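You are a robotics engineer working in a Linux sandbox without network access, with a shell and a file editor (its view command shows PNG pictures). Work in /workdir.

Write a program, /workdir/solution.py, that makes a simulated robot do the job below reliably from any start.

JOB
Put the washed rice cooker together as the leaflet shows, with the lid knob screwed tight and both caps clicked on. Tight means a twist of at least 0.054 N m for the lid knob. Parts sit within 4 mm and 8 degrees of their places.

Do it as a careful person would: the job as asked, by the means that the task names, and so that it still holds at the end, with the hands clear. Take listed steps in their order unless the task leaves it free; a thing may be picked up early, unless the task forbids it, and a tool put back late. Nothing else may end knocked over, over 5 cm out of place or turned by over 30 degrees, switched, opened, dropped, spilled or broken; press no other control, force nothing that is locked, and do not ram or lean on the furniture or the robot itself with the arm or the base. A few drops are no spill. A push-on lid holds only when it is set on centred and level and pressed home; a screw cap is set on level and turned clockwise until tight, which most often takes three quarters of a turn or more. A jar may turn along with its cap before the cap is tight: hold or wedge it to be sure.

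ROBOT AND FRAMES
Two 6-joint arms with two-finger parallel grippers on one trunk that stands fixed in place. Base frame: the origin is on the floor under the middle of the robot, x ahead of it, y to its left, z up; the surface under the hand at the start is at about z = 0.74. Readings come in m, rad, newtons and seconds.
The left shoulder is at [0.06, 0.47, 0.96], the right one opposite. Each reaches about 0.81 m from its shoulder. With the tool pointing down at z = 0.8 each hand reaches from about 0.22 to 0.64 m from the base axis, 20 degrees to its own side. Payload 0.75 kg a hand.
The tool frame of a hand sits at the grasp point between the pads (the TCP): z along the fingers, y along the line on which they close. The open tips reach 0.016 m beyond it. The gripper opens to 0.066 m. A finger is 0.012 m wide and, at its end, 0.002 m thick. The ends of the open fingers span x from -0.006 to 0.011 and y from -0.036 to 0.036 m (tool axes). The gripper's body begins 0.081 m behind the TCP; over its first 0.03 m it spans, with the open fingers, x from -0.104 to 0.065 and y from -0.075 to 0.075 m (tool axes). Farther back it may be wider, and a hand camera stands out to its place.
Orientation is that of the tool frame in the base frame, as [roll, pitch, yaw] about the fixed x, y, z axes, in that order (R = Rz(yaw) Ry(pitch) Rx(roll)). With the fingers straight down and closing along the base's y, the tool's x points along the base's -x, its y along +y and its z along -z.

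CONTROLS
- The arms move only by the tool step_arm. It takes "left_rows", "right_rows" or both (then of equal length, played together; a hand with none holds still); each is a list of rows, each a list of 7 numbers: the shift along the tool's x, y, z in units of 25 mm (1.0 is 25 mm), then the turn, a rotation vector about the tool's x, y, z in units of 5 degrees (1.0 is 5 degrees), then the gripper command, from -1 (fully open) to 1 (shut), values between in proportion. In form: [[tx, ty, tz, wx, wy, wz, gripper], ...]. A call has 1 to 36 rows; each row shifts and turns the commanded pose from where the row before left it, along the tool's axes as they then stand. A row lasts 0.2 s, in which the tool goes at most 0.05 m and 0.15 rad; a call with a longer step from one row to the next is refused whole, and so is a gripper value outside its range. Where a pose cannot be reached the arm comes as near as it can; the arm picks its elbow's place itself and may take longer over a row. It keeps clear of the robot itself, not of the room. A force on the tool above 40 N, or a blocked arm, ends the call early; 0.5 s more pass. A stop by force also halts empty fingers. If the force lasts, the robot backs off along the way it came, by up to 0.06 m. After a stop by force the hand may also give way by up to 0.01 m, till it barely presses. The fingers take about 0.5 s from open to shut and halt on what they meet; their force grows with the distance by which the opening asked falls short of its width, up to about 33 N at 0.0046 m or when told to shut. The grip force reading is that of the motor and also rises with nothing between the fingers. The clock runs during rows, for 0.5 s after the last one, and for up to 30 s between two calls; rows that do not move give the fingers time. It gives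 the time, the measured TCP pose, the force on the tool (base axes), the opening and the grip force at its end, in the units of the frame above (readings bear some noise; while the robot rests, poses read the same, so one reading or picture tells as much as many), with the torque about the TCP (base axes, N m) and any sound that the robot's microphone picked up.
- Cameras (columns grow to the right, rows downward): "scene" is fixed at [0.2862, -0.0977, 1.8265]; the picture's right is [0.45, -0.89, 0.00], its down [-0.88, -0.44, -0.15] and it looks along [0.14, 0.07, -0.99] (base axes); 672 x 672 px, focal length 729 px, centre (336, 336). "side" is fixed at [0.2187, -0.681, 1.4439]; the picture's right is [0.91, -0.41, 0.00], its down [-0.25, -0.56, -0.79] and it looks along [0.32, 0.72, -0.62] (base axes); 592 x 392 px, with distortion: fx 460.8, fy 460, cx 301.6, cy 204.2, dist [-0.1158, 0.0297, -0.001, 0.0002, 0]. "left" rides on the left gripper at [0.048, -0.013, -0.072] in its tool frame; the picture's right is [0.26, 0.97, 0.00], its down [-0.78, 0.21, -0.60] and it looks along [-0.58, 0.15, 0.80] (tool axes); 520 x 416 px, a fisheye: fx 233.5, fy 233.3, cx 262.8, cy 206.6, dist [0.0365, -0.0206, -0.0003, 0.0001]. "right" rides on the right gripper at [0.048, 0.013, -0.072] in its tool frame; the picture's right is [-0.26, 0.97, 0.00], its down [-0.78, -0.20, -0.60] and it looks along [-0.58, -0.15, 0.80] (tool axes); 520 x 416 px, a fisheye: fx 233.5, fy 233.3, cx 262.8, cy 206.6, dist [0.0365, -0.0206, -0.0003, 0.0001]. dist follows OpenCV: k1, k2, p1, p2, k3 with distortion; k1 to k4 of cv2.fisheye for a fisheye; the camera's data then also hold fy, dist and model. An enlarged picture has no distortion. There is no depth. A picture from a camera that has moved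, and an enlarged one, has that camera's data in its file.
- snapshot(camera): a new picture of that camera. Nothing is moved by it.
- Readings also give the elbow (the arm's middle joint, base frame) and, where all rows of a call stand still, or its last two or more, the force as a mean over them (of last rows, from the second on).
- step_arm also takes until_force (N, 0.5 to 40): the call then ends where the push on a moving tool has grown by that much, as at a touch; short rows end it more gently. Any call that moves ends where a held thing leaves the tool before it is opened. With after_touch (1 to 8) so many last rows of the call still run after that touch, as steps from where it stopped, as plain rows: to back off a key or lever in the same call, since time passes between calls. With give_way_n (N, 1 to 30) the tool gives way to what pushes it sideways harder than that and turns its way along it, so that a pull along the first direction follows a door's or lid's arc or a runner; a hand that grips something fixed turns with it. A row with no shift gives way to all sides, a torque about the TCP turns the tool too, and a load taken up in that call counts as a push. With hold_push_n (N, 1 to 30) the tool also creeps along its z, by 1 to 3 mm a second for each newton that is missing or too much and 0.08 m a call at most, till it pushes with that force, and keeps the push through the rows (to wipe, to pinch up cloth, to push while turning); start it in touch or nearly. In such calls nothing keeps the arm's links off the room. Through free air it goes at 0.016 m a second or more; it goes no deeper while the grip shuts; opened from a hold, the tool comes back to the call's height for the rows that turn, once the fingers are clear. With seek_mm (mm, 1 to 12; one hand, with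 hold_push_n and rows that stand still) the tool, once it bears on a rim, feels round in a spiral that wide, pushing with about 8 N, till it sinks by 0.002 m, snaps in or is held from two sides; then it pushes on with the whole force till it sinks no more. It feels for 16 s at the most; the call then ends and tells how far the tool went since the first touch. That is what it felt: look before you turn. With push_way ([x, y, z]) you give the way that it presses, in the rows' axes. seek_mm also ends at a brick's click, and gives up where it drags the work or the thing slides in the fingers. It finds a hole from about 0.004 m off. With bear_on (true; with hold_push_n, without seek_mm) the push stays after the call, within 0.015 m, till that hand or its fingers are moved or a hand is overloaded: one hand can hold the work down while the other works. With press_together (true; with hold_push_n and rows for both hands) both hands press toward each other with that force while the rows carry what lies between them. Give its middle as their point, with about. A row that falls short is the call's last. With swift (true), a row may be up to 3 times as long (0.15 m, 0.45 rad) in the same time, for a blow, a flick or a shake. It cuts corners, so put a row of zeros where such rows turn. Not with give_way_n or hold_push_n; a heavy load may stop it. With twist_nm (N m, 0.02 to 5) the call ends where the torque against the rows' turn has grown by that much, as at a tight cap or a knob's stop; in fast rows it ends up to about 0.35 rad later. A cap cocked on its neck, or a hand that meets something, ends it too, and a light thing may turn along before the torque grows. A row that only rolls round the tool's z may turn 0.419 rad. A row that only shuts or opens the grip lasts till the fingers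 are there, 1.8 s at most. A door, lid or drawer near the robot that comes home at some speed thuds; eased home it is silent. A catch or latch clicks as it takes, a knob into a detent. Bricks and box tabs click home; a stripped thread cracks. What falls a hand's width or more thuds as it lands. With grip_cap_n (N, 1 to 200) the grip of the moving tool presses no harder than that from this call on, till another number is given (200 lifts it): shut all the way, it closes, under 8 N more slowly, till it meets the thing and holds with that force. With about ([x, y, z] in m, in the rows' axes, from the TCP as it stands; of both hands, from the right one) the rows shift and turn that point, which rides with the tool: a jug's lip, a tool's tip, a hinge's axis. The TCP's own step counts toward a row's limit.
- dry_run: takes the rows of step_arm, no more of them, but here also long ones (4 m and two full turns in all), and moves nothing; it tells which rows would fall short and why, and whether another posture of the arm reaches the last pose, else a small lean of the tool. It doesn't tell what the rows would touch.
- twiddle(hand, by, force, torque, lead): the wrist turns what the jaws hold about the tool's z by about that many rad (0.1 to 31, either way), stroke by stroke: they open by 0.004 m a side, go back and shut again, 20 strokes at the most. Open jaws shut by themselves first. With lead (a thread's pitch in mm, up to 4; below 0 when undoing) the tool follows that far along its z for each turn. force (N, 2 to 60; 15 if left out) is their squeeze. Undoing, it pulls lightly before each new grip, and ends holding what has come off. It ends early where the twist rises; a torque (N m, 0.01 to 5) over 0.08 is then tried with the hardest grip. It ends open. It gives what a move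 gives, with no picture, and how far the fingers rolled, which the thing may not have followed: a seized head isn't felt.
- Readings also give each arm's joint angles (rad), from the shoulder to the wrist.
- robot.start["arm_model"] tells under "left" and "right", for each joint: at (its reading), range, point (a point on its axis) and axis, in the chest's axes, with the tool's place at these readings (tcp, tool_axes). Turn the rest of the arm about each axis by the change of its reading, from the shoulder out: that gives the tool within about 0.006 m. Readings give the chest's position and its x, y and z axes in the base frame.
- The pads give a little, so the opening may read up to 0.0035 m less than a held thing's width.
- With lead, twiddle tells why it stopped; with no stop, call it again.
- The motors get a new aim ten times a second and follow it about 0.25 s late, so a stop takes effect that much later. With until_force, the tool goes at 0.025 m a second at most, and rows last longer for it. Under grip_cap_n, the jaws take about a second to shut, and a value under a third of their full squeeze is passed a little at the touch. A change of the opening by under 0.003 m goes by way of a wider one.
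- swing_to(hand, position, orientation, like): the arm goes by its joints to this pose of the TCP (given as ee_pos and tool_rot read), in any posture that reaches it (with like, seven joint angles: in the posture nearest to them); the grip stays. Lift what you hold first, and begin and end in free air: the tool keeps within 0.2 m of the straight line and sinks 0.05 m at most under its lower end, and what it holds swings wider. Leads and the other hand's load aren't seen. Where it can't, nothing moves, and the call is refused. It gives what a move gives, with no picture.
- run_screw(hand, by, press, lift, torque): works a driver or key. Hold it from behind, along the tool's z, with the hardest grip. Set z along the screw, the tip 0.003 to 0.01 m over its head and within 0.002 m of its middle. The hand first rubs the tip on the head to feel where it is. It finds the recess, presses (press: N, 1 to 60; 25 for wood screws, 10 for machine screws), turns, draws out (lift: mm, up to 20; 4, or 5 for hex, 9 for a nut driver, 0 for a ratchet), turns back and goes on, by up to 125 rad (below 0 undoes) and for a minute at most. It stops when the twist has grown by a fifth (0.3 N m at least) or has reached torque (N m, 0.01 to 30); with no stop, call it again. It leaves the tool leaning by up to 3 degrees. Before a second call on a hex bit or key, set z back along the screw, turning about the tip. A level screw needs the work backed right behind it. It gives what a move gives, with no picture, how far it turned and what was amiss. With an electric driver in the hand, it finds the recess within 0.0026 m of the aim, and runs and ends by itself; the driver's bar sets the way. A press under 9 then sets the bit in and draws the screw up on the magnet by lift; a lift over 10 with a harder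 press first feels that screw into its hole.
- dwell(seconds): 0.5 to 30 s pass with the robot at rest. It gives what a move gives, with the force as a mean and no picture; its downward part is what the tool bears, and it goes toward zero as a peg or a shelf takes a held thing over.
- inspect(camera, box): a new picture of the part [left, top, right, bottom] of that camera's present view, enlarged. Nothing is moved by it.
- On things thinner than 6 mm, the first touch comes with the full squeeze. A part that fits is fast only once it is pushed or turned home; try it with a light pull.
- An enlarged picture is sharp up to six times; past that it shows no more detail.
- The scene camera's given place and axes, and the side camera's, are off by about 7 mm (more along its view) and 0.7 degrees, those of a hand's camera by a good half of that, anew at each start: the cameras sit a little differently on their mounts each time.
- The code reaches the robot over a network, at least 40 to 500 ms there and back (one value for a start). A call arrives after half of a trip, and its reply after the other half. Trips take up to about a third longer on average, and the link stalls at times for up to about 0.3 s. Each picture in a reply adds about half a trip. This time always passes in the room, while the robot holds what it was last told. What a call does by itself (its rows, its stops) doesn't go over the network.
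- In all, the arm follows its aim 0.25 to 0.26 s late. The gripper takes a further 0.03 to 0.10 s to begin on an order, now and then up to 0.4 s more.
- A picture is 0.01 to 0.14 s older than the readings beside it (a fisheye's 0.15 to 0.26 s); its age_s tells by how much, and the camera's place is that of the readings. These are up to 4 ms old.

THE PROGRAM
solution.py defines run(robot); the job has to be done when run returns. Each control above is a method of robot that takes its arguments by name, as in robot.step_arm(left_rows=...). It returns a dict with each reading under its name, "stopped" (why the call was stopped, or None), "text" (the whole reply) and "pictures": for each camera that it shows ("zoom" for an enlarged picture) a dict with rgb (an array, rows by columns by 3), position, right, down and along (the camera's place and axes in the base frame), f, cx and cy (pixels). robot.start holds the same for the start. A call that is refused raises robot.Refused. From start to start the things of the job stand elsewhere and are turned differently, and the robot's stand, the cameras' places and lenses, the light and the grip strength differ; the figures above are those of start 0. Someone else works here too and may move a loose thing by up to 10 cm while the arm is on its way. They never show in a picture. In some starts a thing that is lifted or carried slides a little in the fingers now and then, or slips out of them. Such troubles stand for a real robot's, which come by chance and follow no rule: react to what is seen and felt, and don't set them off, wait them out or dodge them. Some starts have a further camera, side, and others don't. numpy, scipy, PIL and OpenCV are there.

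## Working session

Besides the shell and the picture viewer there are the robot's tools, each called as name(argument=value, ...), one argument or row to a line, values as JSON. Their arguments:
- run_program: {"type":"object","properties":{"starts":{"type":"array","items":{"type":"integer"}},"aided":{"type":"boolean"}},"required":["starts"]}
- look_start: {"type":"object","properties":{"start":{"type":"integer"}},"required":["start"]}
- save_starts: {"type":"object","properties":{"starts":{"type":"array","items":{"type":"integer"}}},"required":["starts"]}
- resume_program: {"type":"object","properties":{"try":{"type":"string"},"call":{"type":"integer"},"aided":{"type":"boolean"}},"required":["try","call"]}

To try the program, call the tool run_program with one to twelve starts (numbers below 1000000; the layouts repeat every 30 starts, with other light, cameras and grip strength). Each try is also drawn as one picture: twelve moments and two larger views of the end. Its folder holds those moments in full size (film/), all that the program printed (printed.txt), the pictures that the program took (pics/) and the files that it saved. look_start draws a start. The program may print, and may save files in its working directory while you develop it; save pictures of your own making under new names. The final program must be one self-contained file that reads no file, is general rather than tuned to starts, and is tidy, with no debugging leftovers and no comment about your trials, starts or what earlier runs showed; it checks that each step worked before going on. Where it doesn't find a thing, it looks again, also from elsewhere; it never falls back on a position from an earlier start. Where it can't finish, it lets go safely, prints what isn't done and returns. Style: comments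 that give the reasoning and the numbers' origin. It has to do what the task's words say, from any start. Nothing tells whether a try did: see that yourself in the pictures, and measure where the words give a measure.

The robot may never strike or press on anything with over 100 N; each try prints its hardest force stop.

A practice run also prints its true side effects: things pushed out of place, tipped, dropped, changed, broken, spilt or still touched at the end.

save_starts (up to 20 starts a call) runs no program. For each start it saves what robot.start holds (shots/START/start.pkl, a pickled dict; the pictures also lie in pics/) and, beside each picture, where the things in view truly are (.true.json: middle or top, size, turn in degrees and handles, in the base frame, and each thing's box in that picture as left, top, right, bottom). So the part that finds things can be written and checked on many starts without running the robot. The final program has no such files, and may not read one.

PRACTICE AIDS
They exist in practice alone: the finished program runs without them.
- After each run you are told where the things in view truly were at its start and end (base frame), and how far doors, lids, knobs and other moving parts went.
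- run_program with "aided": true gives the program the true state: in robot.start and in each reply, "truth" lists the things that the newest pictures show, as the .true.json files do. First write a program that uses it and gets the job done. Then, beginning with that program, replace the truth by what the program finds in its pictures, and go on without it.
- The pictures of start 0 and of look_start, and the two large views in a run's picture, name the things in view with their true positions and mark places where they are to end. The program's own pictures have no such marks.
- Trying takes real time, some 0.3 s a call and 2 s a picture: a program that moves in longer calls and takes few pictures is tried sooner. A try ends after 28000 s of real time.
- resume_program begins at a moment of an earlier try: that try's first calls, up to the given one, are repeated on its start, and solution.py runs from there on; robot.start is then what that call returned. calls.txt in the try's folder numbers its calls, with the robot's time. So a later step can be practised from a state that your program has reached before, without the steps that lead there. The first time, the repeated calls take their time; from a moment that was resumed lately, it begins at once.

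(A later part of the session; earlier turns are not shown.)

```bash
cd /workdir; cat src/40_arm.py
```

```text
# ---------------------------------------------------------------- arms

# Link lengths from robot.start["arm_model"]: the upper arm is 0.3 m long with a 0.06 m kink.
UPPER_ARM, KINK, FOREARM, HAND = np.hypot(0.3, 0.06), np.arctan2(0.06, 0.3), 0.3, 0.1997
REAL_JOINTS = [0, 1, 3, 4, 5, 6]  # the third of the seven readings is a dummy
# Friction gives each joint a play: half of the way that its aim must go back before it follows (rad, measured).
# The shoulder also hangs below its aim, by so much for each metre that the elbow, the wrist and the tool
# reach out, and its play grows by a share of that.
PLAY = np.array([2.1, 4.5, 6.0, 3.2, 4.0, 3.4]) * 1e-3
SAG_PER_M, PLAY_PER_SAG = (0.015, 0.0184, 0.0173), 0.72
SHOULDER, ELBOW = np.eye(6)[1:3]
PLAY_SHARE = np.array([0.8, 1, 0.25, 0.25, 0.25, 0.25])  # of the play that a small step makes up for; more overshoots
SHOULDER_STIFFNESS = 230  # N m/rad, from the force readings while pressing
# How far the true arm may be from the read one: joint zeros, sag (shoulder, elbow, wrist), base, tool.
ARM_DOUBT = np.r_[0.03, 0.02, 0.02, 0.07, 0.03, 0.03, 0.02, 0.01, 0.01, [0.015] * 3, [0.006] * 3, [0.002] * 3, [0.007] * 3]
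OPEN = 0.066
PAD = np.array([2.5, 0, 10]) * MM  # the middle of the pads' front part, in the tool's axes


def finger_edges(width):
    """The sharp edges of both fingers that the hand's camera sees, measured in its pictures."""
    shape = Shape()
    lines = [((-2.4, 0, 16), (-22.1, 5.5, -40), 24), ((-2.4, 0, 16), (7.3, 0, 16), 6),
             ((7.3, 1.9, 16), (14.6, 17.8, -20), 18)]
    for side in (-1, 1):
        for start, end, count in lines:
            start, end = (np.array([start, end]) * MM + Y * width / 2) * [1, side, 1]
            shape.add_edge(np.linspace(start, end, count + 2)[1:-1], unit(end - start), X, X, 0)
    return shape


def finger_screen(width):
    """A little more than what the fingers hide from the hand's camera."""
    tip = [(-3.4, -0.7, 17), (8.3, -0.7, 17), (8.3, 3, 17), (-3.4, 3, 17),
           (-23, 4.7, -40), (-24, 27, -40), (20, 29.5, -40), (22, 4.7, -40)]
    root = [(-17, 3, -22), (19, 3, -22), (19, 21, -22), (31, 5, -38), (31, 29, -38), (32, 6, -52), (32, 30, -52),
            (-29, 5, -52), (-29, 30, -52), (-20, 7, -85), (20, 7, -85), (-20, 30, -85), (20, 30, -85)]
    shape = Shape()
    for side, corners in itertools.product((-1, 1), (tip, root)):
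        shape.hull((np.array(corners) + Y * width / MM / 2) * [1, side, 1])
    return shape


class Trouble(Exception):
    """A step went wrong in a way that calls for letting go and a fresh look."""


class Arm:
    """One arm. Joints are as they are read; `pose` and `solve` go between them and where the fingers truly are."""

    def __init__(self, robot, name):
        self.robot, self.name = robot, name
        self.sign = -1 if name == 'left' else 1
        model = robot.start['arm_model'][name]
        self.shoulder = np.array(robot.start['chest position']) + model['point'][1]
        self.low, self.high = np.array(model['range'])[REAL_JOINTS].T
        self.low[4] = 0.12  # a wrist that stays bent one way never passes its singular pose
        self.low[2] = 0.51  # the straighter the elbow, the more roughly the robot follows a small step
        self.base, self.mount = np.eye(4), np.eye(4)
        self.sightings = []
        self.set_errors(np.zeros(len(ARM_DOUBT)))
        self.lead = np.zeros(6)  # how far each joint's aim is ahead of it
        self.balked = 0.0  # the way down that the hand was lately asked and has not gone; it presses by about 0.7 N a mm
        self.opening, self.heard = OPEN, ''
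        self.take_reading(robot.start)
        self.lens = Lens(robot.start['pictures'][name])
        self.camera = inverse(self.read_pose) @ self.lens.pose

    # -- geometry

    def links(self, joints):
        """The elbow, the wrist and the tool's pose of an arm without errors, in the base frame."""
        q = np.moveaxis(joints, -1, 0)
        waist = turns(Z, self.sign * q[0])
        elbow = self.shoulder + UPPER_ARM * (waist @ turns(Y, q[1] + KINK))[..., 2]
        fore = waist @ turns(Y, q[1] + q[2])
        wrist = elbow + FOREARM * fore[..., 2]
        hand = fore @ turns(Z, self.sign * q[3]) @ turns(Y, q[4]) @ turns(Z, self.sign * q[5])
        return elbow, wrist, frame(hand, wrist + HAND * hand[..., 2])

    def unfold(self, pose, straightest=KINK):
        """The joints of an arm without errors for a pose in the base frame, or as near to it as that elbow allows."""
        wrist = pose[..., :3, 3] - HAND * pose[..., :3, 2] - self.shoulder
        span = np.minimum(norm(wrist), abs(UPPER_ARM + FOREARM * np.exp(1j * (straightest - KINK))))
        rise = np.arccos(np.clip((UPPER_ARM ** 2 + span ** 2 - FOREARM ** 2) / (2 * UPPER_ARM * span), -1, 1))
        bend = np.arccos(np.clip((span ** 2 - UPPER_ARM ** 2 - FOREARM ** 2) / (2 * UPPER_ARM * FOREARM), -1, 1))
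        upper = np.arctan2(norm(wrist[..., :2]), wrist[..., 2]) - rise
        hand = (turns(Z, heading(wrist)) @ turns(Y, upper + bend)).swapaxes(-1, -2) @ pose[..., :3, :3]
        return np.stack([self.sign * heading(wrist), upper - KINK, bend + KINK, self.sign * heading(hand[..., 2]),
                         tilt(hand), self.sign * np.arctan2(hand[..., 2, 1], -hand[..., 2, 0])], -1)

    def set_errors(self, errors):
        self.errors = errors
        self.origin = nudged(np.eye(4), errors[9:15]) @ self.base
        self.tool = nudged(np.eye(4), errors[15:])

    def bent(self, joints):
        """What each joint truly has more than it reads: its zero's error and its sag under the arm's weight."""
        upper, fore = joints[..., 1] + KINK, joints[..., 1] + joints[..., 2]
        hand = np.sin(fore) * np.cos(joints[..., 4]) + np.cos(fore) * np.sin(joints[..., 4]) * np.cos(joints[..., 3])
        more = np.zeros(joints.shape) + self.errors[:6]
        more[..., 1] += self.errors[6] * (0.5 * np.sin(upper) + 0.3 * np.sin(fore) - 0.5)
        more[..., 2] += self.errors[7] * (np.sin(fore) - 1 + 0.2 * hand)
        more[..., 4] += self.errors[8] * hand
        return more

    def pose(self, joints=None):
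        joints = self.joints if joints is None else joints
        return self.origin @ self.links(joints + self.bent(joints))[2] @ self.tool

    def solve(self, poses):
        true = self.unfold(inverse(self.origin) @ poses @ inverse(self.tool), self.low[2] - 0.05 + self.errors[2])
        return true - self.bent(true - self.bent(true))

    def room(self, joints):
        """How far the joints are from their ends (rad); below zero is out of reach."""
        return np.minimum(joints - self.low, self.high - joints).min(-1) - 0.04

    def learn(self, joints, fit):
        """Takes in a sighting of the fixed things, which showed them at fit.pose instead of at the origin."""
        # The model can't follow the arm more closely than 0.4 mm and 0.1 degrees at the hand.
        seen = inverse(fit.pose) @ self.pose(joints)
        lever = np.eye(6)
        lever[:3, 3:] = np.cross(seen[:3, 3], np.eye(3))
        doubt = lever @ np.linalg.inv(fit.info + np.eye(6)) @ lever.T + np.diag([0.4 * MM] * 3 + [0.1 * DEG] * 3) ** 2
        self.sightings.append((joints, seen, np.linalg.cholesky(np.linalg.inv(doubt)).T))

        def misfit(errors):
            self.set_errors(errors)
            return np.concatenate([errors / ARM_DOUBT] + [w @ gap(s, self.pose(q)) for q, s, w in self.sightings])

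        self.set_errors(least_squares(misfit, self.errors, x_scale=ARM_DOUBT, loss='soft_l1', f_scale=2.5).x)

    # -- moves

    def take_reading(self, reply):
        self.reply = reply
        # The pose is given more finely than the joints are.
        rotation = Rotation.from_euler('xyz', reply[self.name + '_tool_rot']).as_matrix()
        self.read_pose = frame(rotation, reply[self.name + '_ee_pos'])
        self.joints = self.unfold(self.read_pose)
        self.width = reply[self.name + '_width']

    def reaches(self, joints):
        """How far the elbow, the wrist and the tool stand out from the shoulder."""
        elbow, wrist, tool = self.links(joints)
        outward = turns(Z, self.sign * joints[..., 0])[..., 0]
        return np.stack([dot(p - self.shoulder, outward) for p in (elbow, wrist, tool[..., :3, 3])], -1)

    def sag(self, joints):
        return (self.reaches(joints) @ SAG_PER_M)[..., None] * SHOULDER

    def play(self, joints):
        return PLAY + PLAY_PER_SAG * self.sag(joints)

    def strain(self, joints, push):
        """The further lead of the shoulder that presses the hand down by so many newtons."""
        return push * self.reaches(joints)[..., 2:] / SHOULDER_STIFFNESS * SHOULDER

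    def row(self, step=np.zeros(6)):
        return [*map(float, step[:3] / 0.025), *map(float, step[3:] / (5 * DEG)), float(1 - 2 * self.opening / OPEN)]

    def send(self, rows, **options):
        for first in range(0, len(rows), 36):
            self.take_reading(self.robot.step_arm(**{self.name + '_rows': rows[first:first + 36]}, **options))
            self.heard += ' '.join(line for line in self.reply['text'].splitlines() if line.startswith('heard'))
            if self.reply['stopped'] or 'out of reach' in self.reply['text']:
                self.lead = self.sag(self.joints)  # both set the aim to the reading
                raise Trouble(self.reply['stopped'] or 'the arm fell short')

    def follow(self, path, pace=0.045, rest=2, push=0.0, **options):
        """Goes through the joint postures of the path, at most `pace` metres a row, making up for the joints' play."""
        start, self.balked = self.joints, 0.0
        path = np.vstack([start, np.clip(path, self.low - 0.06 * ELBOW, self.high)])
        path = np.vstack([start] + [np.linspace(a, b, int(abs(b - a).max() / 0.02) + 2)[1:]
                                    for a, b in zip(path, path[1:])])
        turned, slacks = start, [np.clip(self.lead / self.play(start), -1, 1)]
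        for joints in path[1:]:
            moved = abs(joints - turned) > 3e-4
            slacks.append(np.where(moved, np.sign(joints - turned), slacks[-1]))
            turned = np.where(moved, joints, turned)
        aims = path + self.play(path) * slacks + self.strain(path, push)
        self.drive(np.vstack([start + self.lead, aims[1:]]), pace, rest, **options)
        play = self.play(self.joints)
        self.lead = np.where(SHOULDER * push, self.lead, np.clip(self.lead, -play, play))
        # A shoulder that has just moved freely is at the end of its play, however wide that is here.
        way, since = slacks[-1][1], np.flatnonzero(np.r_[True, np.array(slacks)[1:, 1] != slacks[-1][1]])[-1]
        asked, went = way * (path[-1, 1] - path[since, 1]), way * (self.joints[1] - path[since, 1])
        if not push and went > max(2e-3, min(0.5 * asked, 0.008)):
            self.lead[1] = way * play[1]

    def drive(self, aims, pace, rest, **options):
        """Leads the joints' aims through these postures, of which the first is the present aim."""
        last, aims = aims[-1], aims - self.sag(aims)
        poses = self.links(aims)[2]
        steps = np.array([gap(a, b) for a, b in zip(poses, poses[1:])])
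        cost = np.max([norm(steps[:, :3]) / pace, norm(steps[:, 3:]) / min(0.14, 6 * pace),
                       abs(np.diff(aims, axis=0)).max(1) / 0.2], 0)
        way = np.r_[0, np.cumsum(cost + 1e-9)]
        # The first and the last row of a long way are half as long, which spares what is carried a jolt.
        sizes = np.ones(int(np.ceil(way[-1]))) if way[-1] < 3 else np.r_[0.5, np.ones(int(way[-1])), 0.5]
        marks = np.r_[0, np.cumsum(sizes)] / sizes.sum() * way[-1]
        poses = self.links(np.column_stack([np.interp(marks, way, column) for column in aims.T]))[2]
        rows = [self.row(gap(np.eye(4), inverse(a) @ b)) for a, b in zip(poses, poses[1:])]
        self.send(rows + [self.row()] * rest, **options)
        self.lead = last - self.joints

    def rates(self, point):
        """The step (see nudged) of a point of the tool for each radian of each joint, as columns."""
        poses = self.pose(self.joints + np.vstack([np.zeros(6), 1e-5 * np.eye(6)])) @ shift(point)
        return np.column_stack([gap(poses[0], pose) for pose in poses[1:]]) / 1e-5

    def miss(self, goal, point):
        return gap(self.pose() @ shift(point), goal @ shift(point))

    def creep(self, miss, point, far=False, push=0.0, gain=1.0):
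        """Adds to the joints' aims what makes up a small miss (see nudged) of a point of the tool.

        The shoulder has so much play that it serves only to come down from afar and to press by `push` newtons.
        The other joints do the rest at the cost of a slight tilt: a degree weighs as much as half a millimetre.
        """
        weights = np.array([1, 1, 0.35] + [0.1 if far else 0.03] * 3)
        rates = weights[:, None] * self.rates(point)
        for free in (1 - SHOULDER * (not far), 1 - SHOULDER):
            change = np.linalg.lstsq(np.vstack([rates * free, 0.012 * np.eye(6)]), np.r_[weights * miss, np.zeros(6)], rcond=None)[0]
            if change[1] >= 0:
                break
        play = self.play(self.joints)
        lead = np.where(abs(change) > 3e-4, np.sign(change) * play, self.lead)
        # An idle shoulder's aim is drawn back into its play, where the robot's own unrest can't move it.
        lead[1] = (play + self.strain(self.joints, push))[1] if push or change[1] > 3e-4 else min(lead[1], play[1] - 0.008)
        step = np.where(SHOULDER, 1, gain) * change + PLAY_SHARE * (lead - self.lead)
        height, asked = carry(self.pose(), point)[2], -gain * miss[2]
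        self.drive(self.joints + self.lead + np.outer([0, 1], step), 0.008, 2)
        went = height - carry(self.pose(), point)[2]
        self.lead, self.balked = lead, max(self.balked * (went < 0.4 * abs(asked)) + asked - max(went, 0), 0)

    def ease(self, point):
        """Takes back the steps down that the hand could not follow, and with them its push."""
        if self.balked > 2 * MM:
            self.creep(np.r_[Z * self.balked, 0, 0, 0], point)

    def lower(self, goal, point, height=0.0, within=0.8 * MM, way=Z):
        """Comes down along a way, in ever shorter steps, till a point of the tool is that high over its place at the goal."""
        for _ in range(12):
            miss = self.miss(goal, point)
            above, aside = -miss[2] - height, miss[:3] - way * miss[2]
            if abs(above) < 1.5 * MM and norm(aside) < within and norm(miss[3:]) < 4 * DEG:
                break
            if self.balked > 0.012:
                self.ease(point)
                raise Trouble('something is in the way')
            far = above > 4 * MM
            miss[:3] = aside - way * (min(0.6 * above, 0.03) if far else above)
            self.creep(miss, point, far, gain=0.8)
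        return self.miss(goal, point)

    def sink(self, goal, point, free):
        """Goes down till a point of the tool is at its place or rests on something, and gives the height left.

        Below the height `free` nothing is expected before the goal, so the steps are longer there.
        """
        for _ in range(20):
            miss = self.miss(goal, point)
            height = -miss[2]
            if height < 1 * MM or self.balked > 6 * MM:
                break
            far = 7 * MM < height < free and self.balked < 4 * MM
            miss[2] = -min(0.6 * height, 0.01) if far else -min(height + 1 * MM, 3.5 * MM)
            self.creep(miss, point, far)
            note('   sink', self.miss(goal, point) * 1e3, 'balk %.1f' % (self.balked * 1e3), 'Fz', self.reply[self.name + '_contact_force'][2])
        self.ease(point)
        return height

    def line(self, pose, **options):
        """Goes straight to the pose."""
        here = self.pose()
        self.follow(self.solve(between(here, pose, int(norm(gap(here, pose)[:3]) / 0.01) + 1)), **options)

    def set_fingers(self, opening, **options):
        self.opening = float(np.clip(opening, 0, OPEN))
        self.send([self.row()] * 2, **options)

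    def check_hold(self, width):
        """The pads give by up to 3.5 mm; empty fingers shut to almost nothing, and press just as hard."""
        if not (max(width - 4.5 * MM, 0.8 * MM) < self.width < width + 2.5 * MM and self.reply[self.name + '_grasp_force'] > 10):
            raise Trouble('the fingers do not hold it')

    def grip(self, width):
        self.set_fingers(0)
        if self.reply[self.name + '_grasp_force'] < 20:  # the gripper is sometimes slow to begin
            self.set_fingers(0)
        self.check_hold(width)

    # -- the hand's camera

    def eye_pose(self, tool=None):
        return (self.pose() if tool is None else tool) @ self.mount @ self.camera

    def view(self, box=None):
        """A picture, placed by the arm's model."""
        if box is None:
            reply = self.robot.snapshot(camera=self.name)
        else:
            reply = self.robot.inspect(camera=self.name, box=[int(b) for b in box])
        view = View(reply['pictures'][self.name if box is None else 'zoom'])
        view.pose, view.tool = self.eye_pose(), self.pose()
        view.screens = [(finger_screen(self.width), view.tool)]
        return view

    def close_view(self, point=None, radius=None):
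        """An enlarged picture of a ball in the world, if the camera has it in view. Without a ball, the whole picture."""
        if point is None:
            return self.view()
        self.lens.pose = self.eye_pose()
        box = self.lens.box_around(point, radius)
        return None if box is None else self.view(box)

    def find_fingers(self):
        """The camera sits a few millimetres off on its mount; the fingers in its pictures tell how."""
        views, shapes = [], []
        for opening in (0.028, OPEN):
            self.set_fingers(opening)
            view = self.view(FINGER_BOX)
            view.pose, view.screens = inverse(self.pose()) @ view.pose, []
            views.append(view)
            shapes.append(finger_edges(self.width))
        spread = [4 * MM] * 3 + [0.4 * DEG] * 3
        starts = [pose for depth in (-4, 0, 4) for _, pose in
                  slides(views[0], shapes[0], shift(unit(PAD - views[0].eye) * depth * MM), 9 * MM, 2)]
        fit = max((refine(views, shapes, start, spread, (20, 14, 9, 6, 4, 3), np.eye(4)) for start in starts),
                  key=lambda f: f.score)
        if fit.score > 0.4:
            self.mount = inverse(fit.pose) @ self.mount
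        return fit


FINGER_BOX = (150, 90, 380, 320)  # the part of a hand's picture that holds the open fingers
```

```bash
cd /workdir; cat src/74_find.py src/75_survey.py
```

```text
# ---------------------------------------------------------------- finding a part in a picture

SEEN, SURE = 0.22, 0.32  # a fit's score is 0.35 to 0.65 on the right thing, and below 0.22 on none
# The parts' colours (see View.coloured). The wood is at about 0.2 red, 0.15 to 0.3 yellow and -0.3 bright.
COLOURS = {
    'switch cap': lambda red, yellow, bright: (red > 0.4) & (yellow < 0.22),
    'drip cup': lambda red, yellow, bright: (red < -0.06) & (yellow < -0.04),
    'inner pot': lambda red, yellow, bright: (np.hypot(red - 0.01, yellow) < 0.1) & (bright < -0.4),
    'steam basket': lambda red, yellow, bright: (np.hypot(red - 0.01, yellow) < 0.09) & (bright > -0.4),
    'lid': lambda red, yellow, bright: np.hypot(red - 0.01, yellow) < 0.09,
    'lid knob': lambda red, yellow, bright: (np.hypot(red - 0.01, yellow) < 0.1) & (bright < -0.2),
    'vent cap': lambda red, yellow, bright: (red > 0.36) & (yellow > 0.24) & (bright > -1.2),
    'paddle holder': lambda red, yellow, bright: (red < -0.06) & (yellow > 0.15),
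    'paddle': lambda red, yellow, bright: (red > 0.05) & (yellow - red > 0.12) & (bright > -1.3),
}
BOARD = np.array([[-230, -310], [100, 310]]) * MM


def sizes(shifts, angles):
    return np.r_[np.array(shifts) * MM, np.array(angles) * DEG]


def raised(pose, height):
    return shift(Z * height) @ pose


def upright(pose, height):
    """The pose without its tilt, with the point at that height on its axis kept in place."""
    return frame(turns(Z, heading(pose[:3, 0])), carry(pose, Z * height) - Z * height)


def off_board(points):
    """How far beyond each of the board's four edges the points are."""
    return np.concatenate([BOARD[0] - points[..., :2], points[..., :2] - BOARD[1]], -1)


def white_of(view, cooker):
    pixels = view.pixels(carry(cooker.pose, turns(Z, np.arange(36) * 10 * DEG) @ X * 0.073 + Z * 0.105))
    pixels = pixels[view.shows(pixels)]
    return np.median(sample(view.tone, pixels) @ HUES, 0) if len(pixels) > 8 else np.array([0.04, 0.05, 5.1])


def spots(view, part, white, others, count=5):
    """The likeliest places for a part: patches of its colour and size, rather on the board and not on other things."""
    cell = 2 * MM
    grid = np.stack(np.meshgrid(np.arange(-0.38, 0.26, cell), np.arange(-0.48, 0.48, cell), 0.6 * part.high[2]), -1)[:, :, 0]
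    pixels = view.pixels(grid)
    extent = (part.high - part.low)[:2]
    ticks = np.arange(-45, 46) * cell
    away = np.hypot(ticks, ticks[:, None])
    disc, ring = away < np.sqrt(extent.prod()) / 2, abs(away - extent.max() / 2 - 0.009) < 0.006
    taken = np.max([view.cover(thing, thing.pose) for thing in others], 0)
    shown = sample(view.coloured(COLOURS[part.name], white) * (1 - 0.6 * taken), pixels) * view.shows(pixels)
    if part.name == 'paddle':  # it stands out only against the board; the table has its colour
        shown *= off_board(grid + (grid - view.eye) * grid[..., 2:] / (view.eye - grid)[..., 2:]).max(-1) < -0.005
    worth = cv2.filter2D(shown, -1, disc / disc.sum() - 0.6 * ring / ring.sum())
    worth *= np.exp(-np.maximum(off_board(grid).max(-1) - 0.02, 0) / 0.08)
    found = []
    while len(found) < count and worth.max() > 0.04:
        found.append(grid[np.unravel_index(worth.argmax(), worth.shape)])
        worth[norm(grid - found[-1]) < min(part.radius, 0.04) + 0.008] = 0
    return found


def laid(part, rotation, eye, spot, level):
    """The pose in which a part, so turned and with its middle on the line of sight to a spot, touches what carries it.

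    That is the board or the table, unless a `level` is given.
    """
    points, middle = (np.vstack([part.shape.skin, part.shape.edges[:, :3]]) - part.middle) @ rotation.T, spot
    for _ in range(2):
        floor = level or np.where(off_board(points + middle).max(1) < 0, 0, -0.01)
        middle = eye + (spot - eye) * ((floor - points[:, 2]).max() - eye[2]) / (spot - eye)[2]
    return frame(rotation, middle - rotation @ part.middle)


def lying(part, eye, spot, level):
    """Guesses (pose, doubts) at how a part lies at a spot: on any of its sides, and near the board's edge leaning over it."""
    beyond = off_board(spot)
    outward = np.array([-X, -Y, X, Y])[beyond.argmax()]
    leans, guesses = [0], []
    if -0.004 - 0.1 * part.radius < beyond.max() < part.radius and not level:
        leans += [6, 12] if part.radius > 0.06 else [12, 19, 26, 33, 41, 50]
    for rest, lean in itertools.product(part.rests, leans):
        count = 1 if part.name == 'lid' else 24 // part.order if abs(rest[2, 2]) > 0.9 else 24
        for rotation in turn(np.cross(Z, outward) * lean * DEG) @ turns(Z, np.arange(count) * 15 * DEG) @ rest:
            pose = laid(part, rotation, eye, spot, level)
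            slack = [15, 15] if level else [0.7, 5] if lean else [0.3, 0.3]
            pivot = frame(turns(Z, heading(outward)), carry(pose, part.middle))
            guesses.append((pose, doubts(pose, pivot, sizes([4, 4, 0.05 * slack[1]], slack + [8]))))
    return guesses


def match(view, part, guesses, white, radius):
    """The best of some guesses at a part's pose. Its score also tells how well it covers the patch of its colour."""
    starts = [(worth, len(view.edges(part.shape, pose, 6)[0]), pose, spread) for guess, spread in guesses for worth, pose in
              slides(view, part.shape, guess, radius, 1, level=True, steps=5 if len(guesses) > 30 else 16)]
    tried = {id(s): s for key in (lambda s: s[0], lambda s: (s[0] - 0.1) * s[1], lambda s: s[0] * (tilt(s[2]) < 0.05))
             for s in sorted(starts, key=key)[-8:]}
    colour, best = view.coloured(COLOURS[part.name], white), (0, Fit(None, 0.0, None, 0))
    steps = np.clip(np.hypot(*map(norm, view.slopes(1.5))) - EDGE_STEP, 0, 0.3)
    for _, _, pose, spread in tried.values():
        fit = refine([view], part.shape, pose, spread, (16, 12, 8, 6, 4, 3))
        cover = view.cover(part, fit.pose)
        rim = cv2.dilate(cover, np.ones((15, 15))) - cover
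        stands_out = (colour * cover).sum() / (cover.sum() + 1) - (colour * rim).sum() / (rim.sum() + 1)
        fit.score += 0.3 * min(stands_out - (0 if part.name == 'paddle' else 0.7), 0)  # the paddle is much like the wood
        # The right pose also leaves no edge on the part unexplained. Most parts stand upright, and few lean.
        drawn = np.zeros_like(cover)
        drawn[tuple(view.edges(part.shape, fit.pose)[2].round().astype(int).T[::-1])] = 1
        own = steps * (cover + rim * colour)
        explained = (own * cv2.dilate(drawn, np.ones((9, 9)))).sum() / (own.sum() + 1e-6)
        likely = 1.05 ** (tilt(fit.pose) < 1) * 1.1 ** (abs(pose[2, :3]).max() > 0.999)
        best = max(best, (fit.score * explained ** 2 * likely, fit), key=lambda b: b[0])
    return best[1]


def darkness(view, part, pose):
    """How much darker than the face around it a cap's or the knob's hole is, if the part lies like this."""
    across = np.array([-1, 0, 1]) * MM
    hole = np.array([[(x, y, 0) for y in 1.5 * across] for x in across])
    face = np.array([(side * part.high[0] * (0.8 if part.name == 'vent cap' else 0.6), y, 0) for side in (-1, 1) for y in 1.5 * across])
    hole, face = (sample(view.tone, view.pixels(carry(pose, points)))[..., 0] for points in (hole, face))
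    return np.median(face) - hole.mean(1).min()


# ---------------------------------------------------------------- finding the parts

class Survey(Cell):
    """Knows where the parts are."""

    def __init__(self, robot):
        super().__init__(robot)
        self.parts = make_parts()
        self.things.update({part.name: part for part in self.parts})
        self.in_hand = None  # the arm, the part as it sits in it, and where it was taken from
        self.tried = set()  # the parts that a hand has brought to the cooker

    def home(self, part):
        """Where the part belongs, given where the thing that carries it is."""
        base = self.things[part.base]
        return upright(base.pose @ inverse(base.home) @ part.home, part.depth)

    def seated(self, part):
        if part.pose is None or part.name not in self.tried:
            return False
        off = part.offset(part.pose, self.home(part))
        free_to_turn = part.name == 'lid' and self.seated(self.things['lid knob'])
        return (norm(off[:2]) < 6 * MM and -4 * MM < off[2] < part.proud + 3.5 * MM and norm(off[3:5]) < 10 * DEG and
                (abs(off[5]) < 7.5 * DEG or free_to_turn))

    def settle(self, part):
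        """A seated part's height is known better than a picture tells it; a round one counts as turned like its base."""
        home = self.home(part)
        if part.name != 'paddle holder':
            part.pose = upright(part.pose, 0)
        if part.order > 2:
            part.pose[:3, :3] = home[:3, :3]
        part.pose[2, 3] = home[2, 3]

    def screens(self, point, *without):
        return [(t.shape, t.pose) for t in self.obstacles('table', 'board', 'trunk', *without)
                if norm(t.centre - point) < t.radius + 0.15]

    def clear_view(self, point=None, radius=None):
        for arm in self.arms:
            self.park(arm)
        return self.scene_view(point, radius)

    def look_from(self, point, side):
        """Brings a hand's camera high over the things to where it sees a point from about that side, and gives the arm."""
        best = -np.inf, None, None
        for arm in self.arms:
            course = heading(point - carry(arm.origin, arm.shoulder))
            places = [point * [1, 1, 0] + [dx, dy, 0.25] for dx, dy in itertools.product(np.arange(-4, 5) * 0.05, repeat=2)]
            poses = np.array([tool_pose(place, course + swing * DEG, lean * DEG) for place in places
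                              for swing in range(-90, 181, 90) for lean in (-20, 0, 25)])
            joints, eyes = arm.solve(poses), arm.eye_pose(poses)
            sight = unit(point - eyes[:, :3, 3])
            fingers = unit(carry(poses, PAD) - eyes[:, :3, 3])
            able = (arm.room(joints) > 0.15) & (dot(sight, eyes[:, :3, 2]) > 0.75) & (dot(sight, fingers) < 0.97)
            worth = np.where(able, np.minimum(-sight @ side, 0.5) - 0.05 * norm(joints - arm.joints), -np.inf)
            best = max(best, (worth.max(), arm, joints[worth.argmax()]), key=lambda b: b[0])
        _, arm, joints = best
        if arm is None:
            raise Trouble('no hand can look there')
        self.park(self.arms[arm is self.arms[0]])
        arm.opening = OPEN
        self.travel(arm, joints)
        return arm

    def eyes(self):
        """Ways to take pictures: from above, and then from the hands over several places on the board."""
        yield self.clear_view
        for x, y in itertools.product((-0.2, 0.05), (-0.22, 0.22)):
            yield self.look_from(np.array([x, y, 0]), -unit(np.array([x, y, 0]))).close_view

    def level(self, part, eye, spot):
        """The height of any other thing that the line of sight to a spot meets, or 0."""
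        points = eye + (spot - eye) * ((np.arange(0.18, 0.002, -MM) - eye[2]) / (spot - eye)[2])[:, None]
        met = clearance(shift(points), np.zeros((1, 4)), self.obstacles(part.name, 'trunk')) < 0
        return points[met.argmax(), 2] * met.any()

    def search(self, part, eye, known):
        """Looks for a part at the patches of its colour and at the known poses. Gives the best fit and its picture."""
        whole = eye()
        white, best = white_of(whole, self.things['cooker']), (Fit(None, 0.0, None, 0), None)
        places = spots(whole, part, white, self.obstacles(part.name, 'board', 'table', 'trunk'))
        for spot in places[:2] + [carry(pose, part.middle) for pose in known] + places[2:]:
            view = eye(spot, max(0.08 * norm(whole.eye - spot), part.radius + 0.025))
            if view is None:
                continue
            view.screens += self.screens(spot, part.name)
            guesses = lying(part, view.eye, spot, self.level(part, view.eye, spot))
            guesses += [(pose, doubts(pose, shift(carry(pose, part.middle)), sizes([3, 3, 1], [3, 3, 5]))) for pose in known]
            fit = match(view, part, guesses, white, 0.25 * part.radius + 0.003)
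            twin = self.things.get({'lid': 'steam basket', 'steam basket': 'lid'}.get(part.name))
            if twin and twin.pose is None and match(view, twin, lying(twin, view.eye, spot, 0), white, 0.02).score > fit.score:
                continue  # these two have the same outline
            note('search', part.name, spot * 1e3, round(fit.score, 2))
            best = max(best, (fit, view), key=lambda b: b[0].score)
            if fit.score > SURE:
                break
        return best

    def find(self, part):
        """Finds a part wherever it is."""
        if part.name == 'paddle' and 'stand' not in self.things and self.find_stand():
            return
        known = [self.home(part)] if part.name in self.tried else []
        if part.name == 'paddle' and 'stand' in self.things:
            known.append(raised(self.things['stand'].pose, 2 * MM))
        part.pose = None
        for eye in self.eyes():
            fit, view = self.search(part, eye, known)
            if fit.score > SEEN:
                break
        else:
            raise Trouble(f'the {part.name} is nowhere to be seen')
        pose = fit.pose
        mark([view], part.shape, pose)
        if part.name == 'lid':
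            pose = find_turn(view, pose, inverse(part.home) @ self.things['vent cap'].home, vent_shape()).pose
        part.pose = pose
        if part.name in ('switch cap', 'lid knob', 'vent cap') and not self.seated(part):
            part.pose = self.find_hole(part, view)
        part.lies_flat = abs(part.pose[2, :3]).max() > np.cos(2 * DEG) and carry(part.pose, part.shape.skin)[:, 2].min() < 1 * MM

    def find_stand(self):
        """The paddle in its stand shows more edges than either does alone. Tells whether they were found."""
        both = Thing('paddle', paddle_shape(stood=True))
        both.rests, both.order = [np.eye(3)], 2
        for eye in self.eyes():
            fit, view = self.search(both, eye, [])
            if fit.score > SEEN:
                mark([view], both.shape, fit.pose)
                self.things['stand'] = Thing('stand', stand_shape(), fit.pose)
                self.things['paddle'].pose = raised(fit.pose, 2 * MM)
                return True
        return False

    def find_hole(self, part, view):
        """The caps and the knob have the same outline on several of their sides. Only their hole tells which it is."""
        count = 4 if part.name == 'switch cap' else 2
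        poses = [part.pose @ shift(part.middle) @ spin(Y * 2 * np.pi * k / count) @ shift(-part.middle) for k in range(count)]
        poses.sort(key=lambda pose: unit(view.eye - part.centre) @ pose[:3, 2])  # by how well the hole would show
        poses.sort(key=lambda pose: pose[2, 2] > 0.6)
        for pose in poses[:-1]:
            seen, place = view, pose
            if unit(pose[:3, 3] - view.eye) @ pose[:3, 2] < 0.25:
                seen = self.look_from(pose[:3, 3], -pose[:3, 2]).close_view(part.centre, part.radius + 0.015)
                place = locate([seen], part.shape, [pose], sizes([3, 3, 1], [1, 1, 2]), 0.008).pose
            note('hole', part.name, pose[:3, 2], 'sight %.2f' % (unit(pose[:3, 3] - seen.eye) @ pose[:3, 2]), 'dark %.2f' % darkness(seen, part, place)); mark([seen], part.shape, place)
            if darkness(seen, part, place) > 0.2:
                return pose
        return poses[-1]

    def check(self, part):
        """Looks from above whether a part is still where it was, and finds it if not."""
        if part.pose is not None:
            view = self.clear_view(part.centre, max(0.083, part.radius + 0.025))
            view.screens = self.screens(part.centre)
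            fit = locate([view], part.shape, [part.pose], doubts(part.pose, shift(part.centre), sizes([2, 2, 0.1], [0.2, 0.2, 1])), 0.003, level=True)
            note('check', part.name, round(fit.score, 2), gap(part.pose, fit.pose) * 1e3)
            if fit.score > SEEN:
                part.pose = fit.pose
                return
        self.find(part)

    def check_cooker(self):
        """The cooker is light and may have been shifted, with all that sits on it."""
        cooker = self.things['cooker']
        riders = [part for part in self.parts if self.seated(part)]
        spread = sizes([5, 5, 0.01], [0.01, 0.01, 5])
        for radius, yaws in ((0.01, [0]), (0.12, range(-180, 180, 10))):
            view = self.clear_view(cooker.centre, 0.13 + radius)
            view.screens = [(part.shape, part.pose) for part in riders if radius < 0.1]
            fit = locate([view], cooker.shape, [cooker.pose @ spin(Z * yaw * DEG) for yaw in yaws], spread, radius, 3 + len(yaws) // 3, level=True)
            note('cooker', round(fit.score, 2), gap(np.eye(4), fit.pose) * 1e3)
            if fit.score > 0.33:
                break
        if fit.score < SEEN:
            raise Trouble('the cooker is not to be seen')
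        moved = fit.pose @ inverse(cooker.pose)
        for thing in riders + [cooker]:
            thing.pose = moved @ thing.pose

    def sight_lid(self):
        """Finds the lid on the cooker from above: its middle by the knob, and its turn by the vent or the vent's cap."""
        lid, knob, cap = (self.things[name] for name in ('lid', 'lid knob', 'vent cap'))
        capped = self.seated(cap)
        view = self.clear_view(knob.centre, 0.08)
        fit = locate([view], knob.shape, [knob.pose], sizes([4, 4, 0.01], [0.01] * 3), 0.008, level=True)
        if fit.score < SEEN:
            raise Trouble('the knob is not on the lid')
        knob.pose[:2, 3] = lid.pose[:2, 3] = fit.pose[:2, 3]
        vent = inverse(lid.home) @ cap.home
        found = find_turn(view, lid.pose, vent, cap.shape if capped else vent_shape())
        note('lid', round(fit.score, 2), round(found.score, 2)); mark([view], knob.shape, fit.pose); mark([view], cap.shape if capped else vent_shape(), found.pose @ vent)
        if found.score < SEEN:
            raise Trouble('the vent is not to be seen')
        lid.pose = found.pose
        if capped:
            cap.pose = lid.pose @ vent


def find_turn(view, pose, place, shape):
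    """The turn about its own axis at which a round thing shows a small shape that sits at a place on it."""
    poses = pose @ frame(turns(Z, np.arange(0, 360, 3) * DEG))
    worth = [view.strength(*view.edges(shape, p @ place)[2:], 1.5).sum() for p in poses]
    pose = poses[np.argmax(worth)]
    fit = refine([view], shape, pose @ place, doubts(pose @ place, pose, sizes([0.5, 0.5, 0.1], [0.1, 0.1, 5])), (8, 5, 3, 3))
    fit.pose = pose @ spin(Z * heading(carry(inverse(pose), fit.pose[:3, 3])))
    return fit
```

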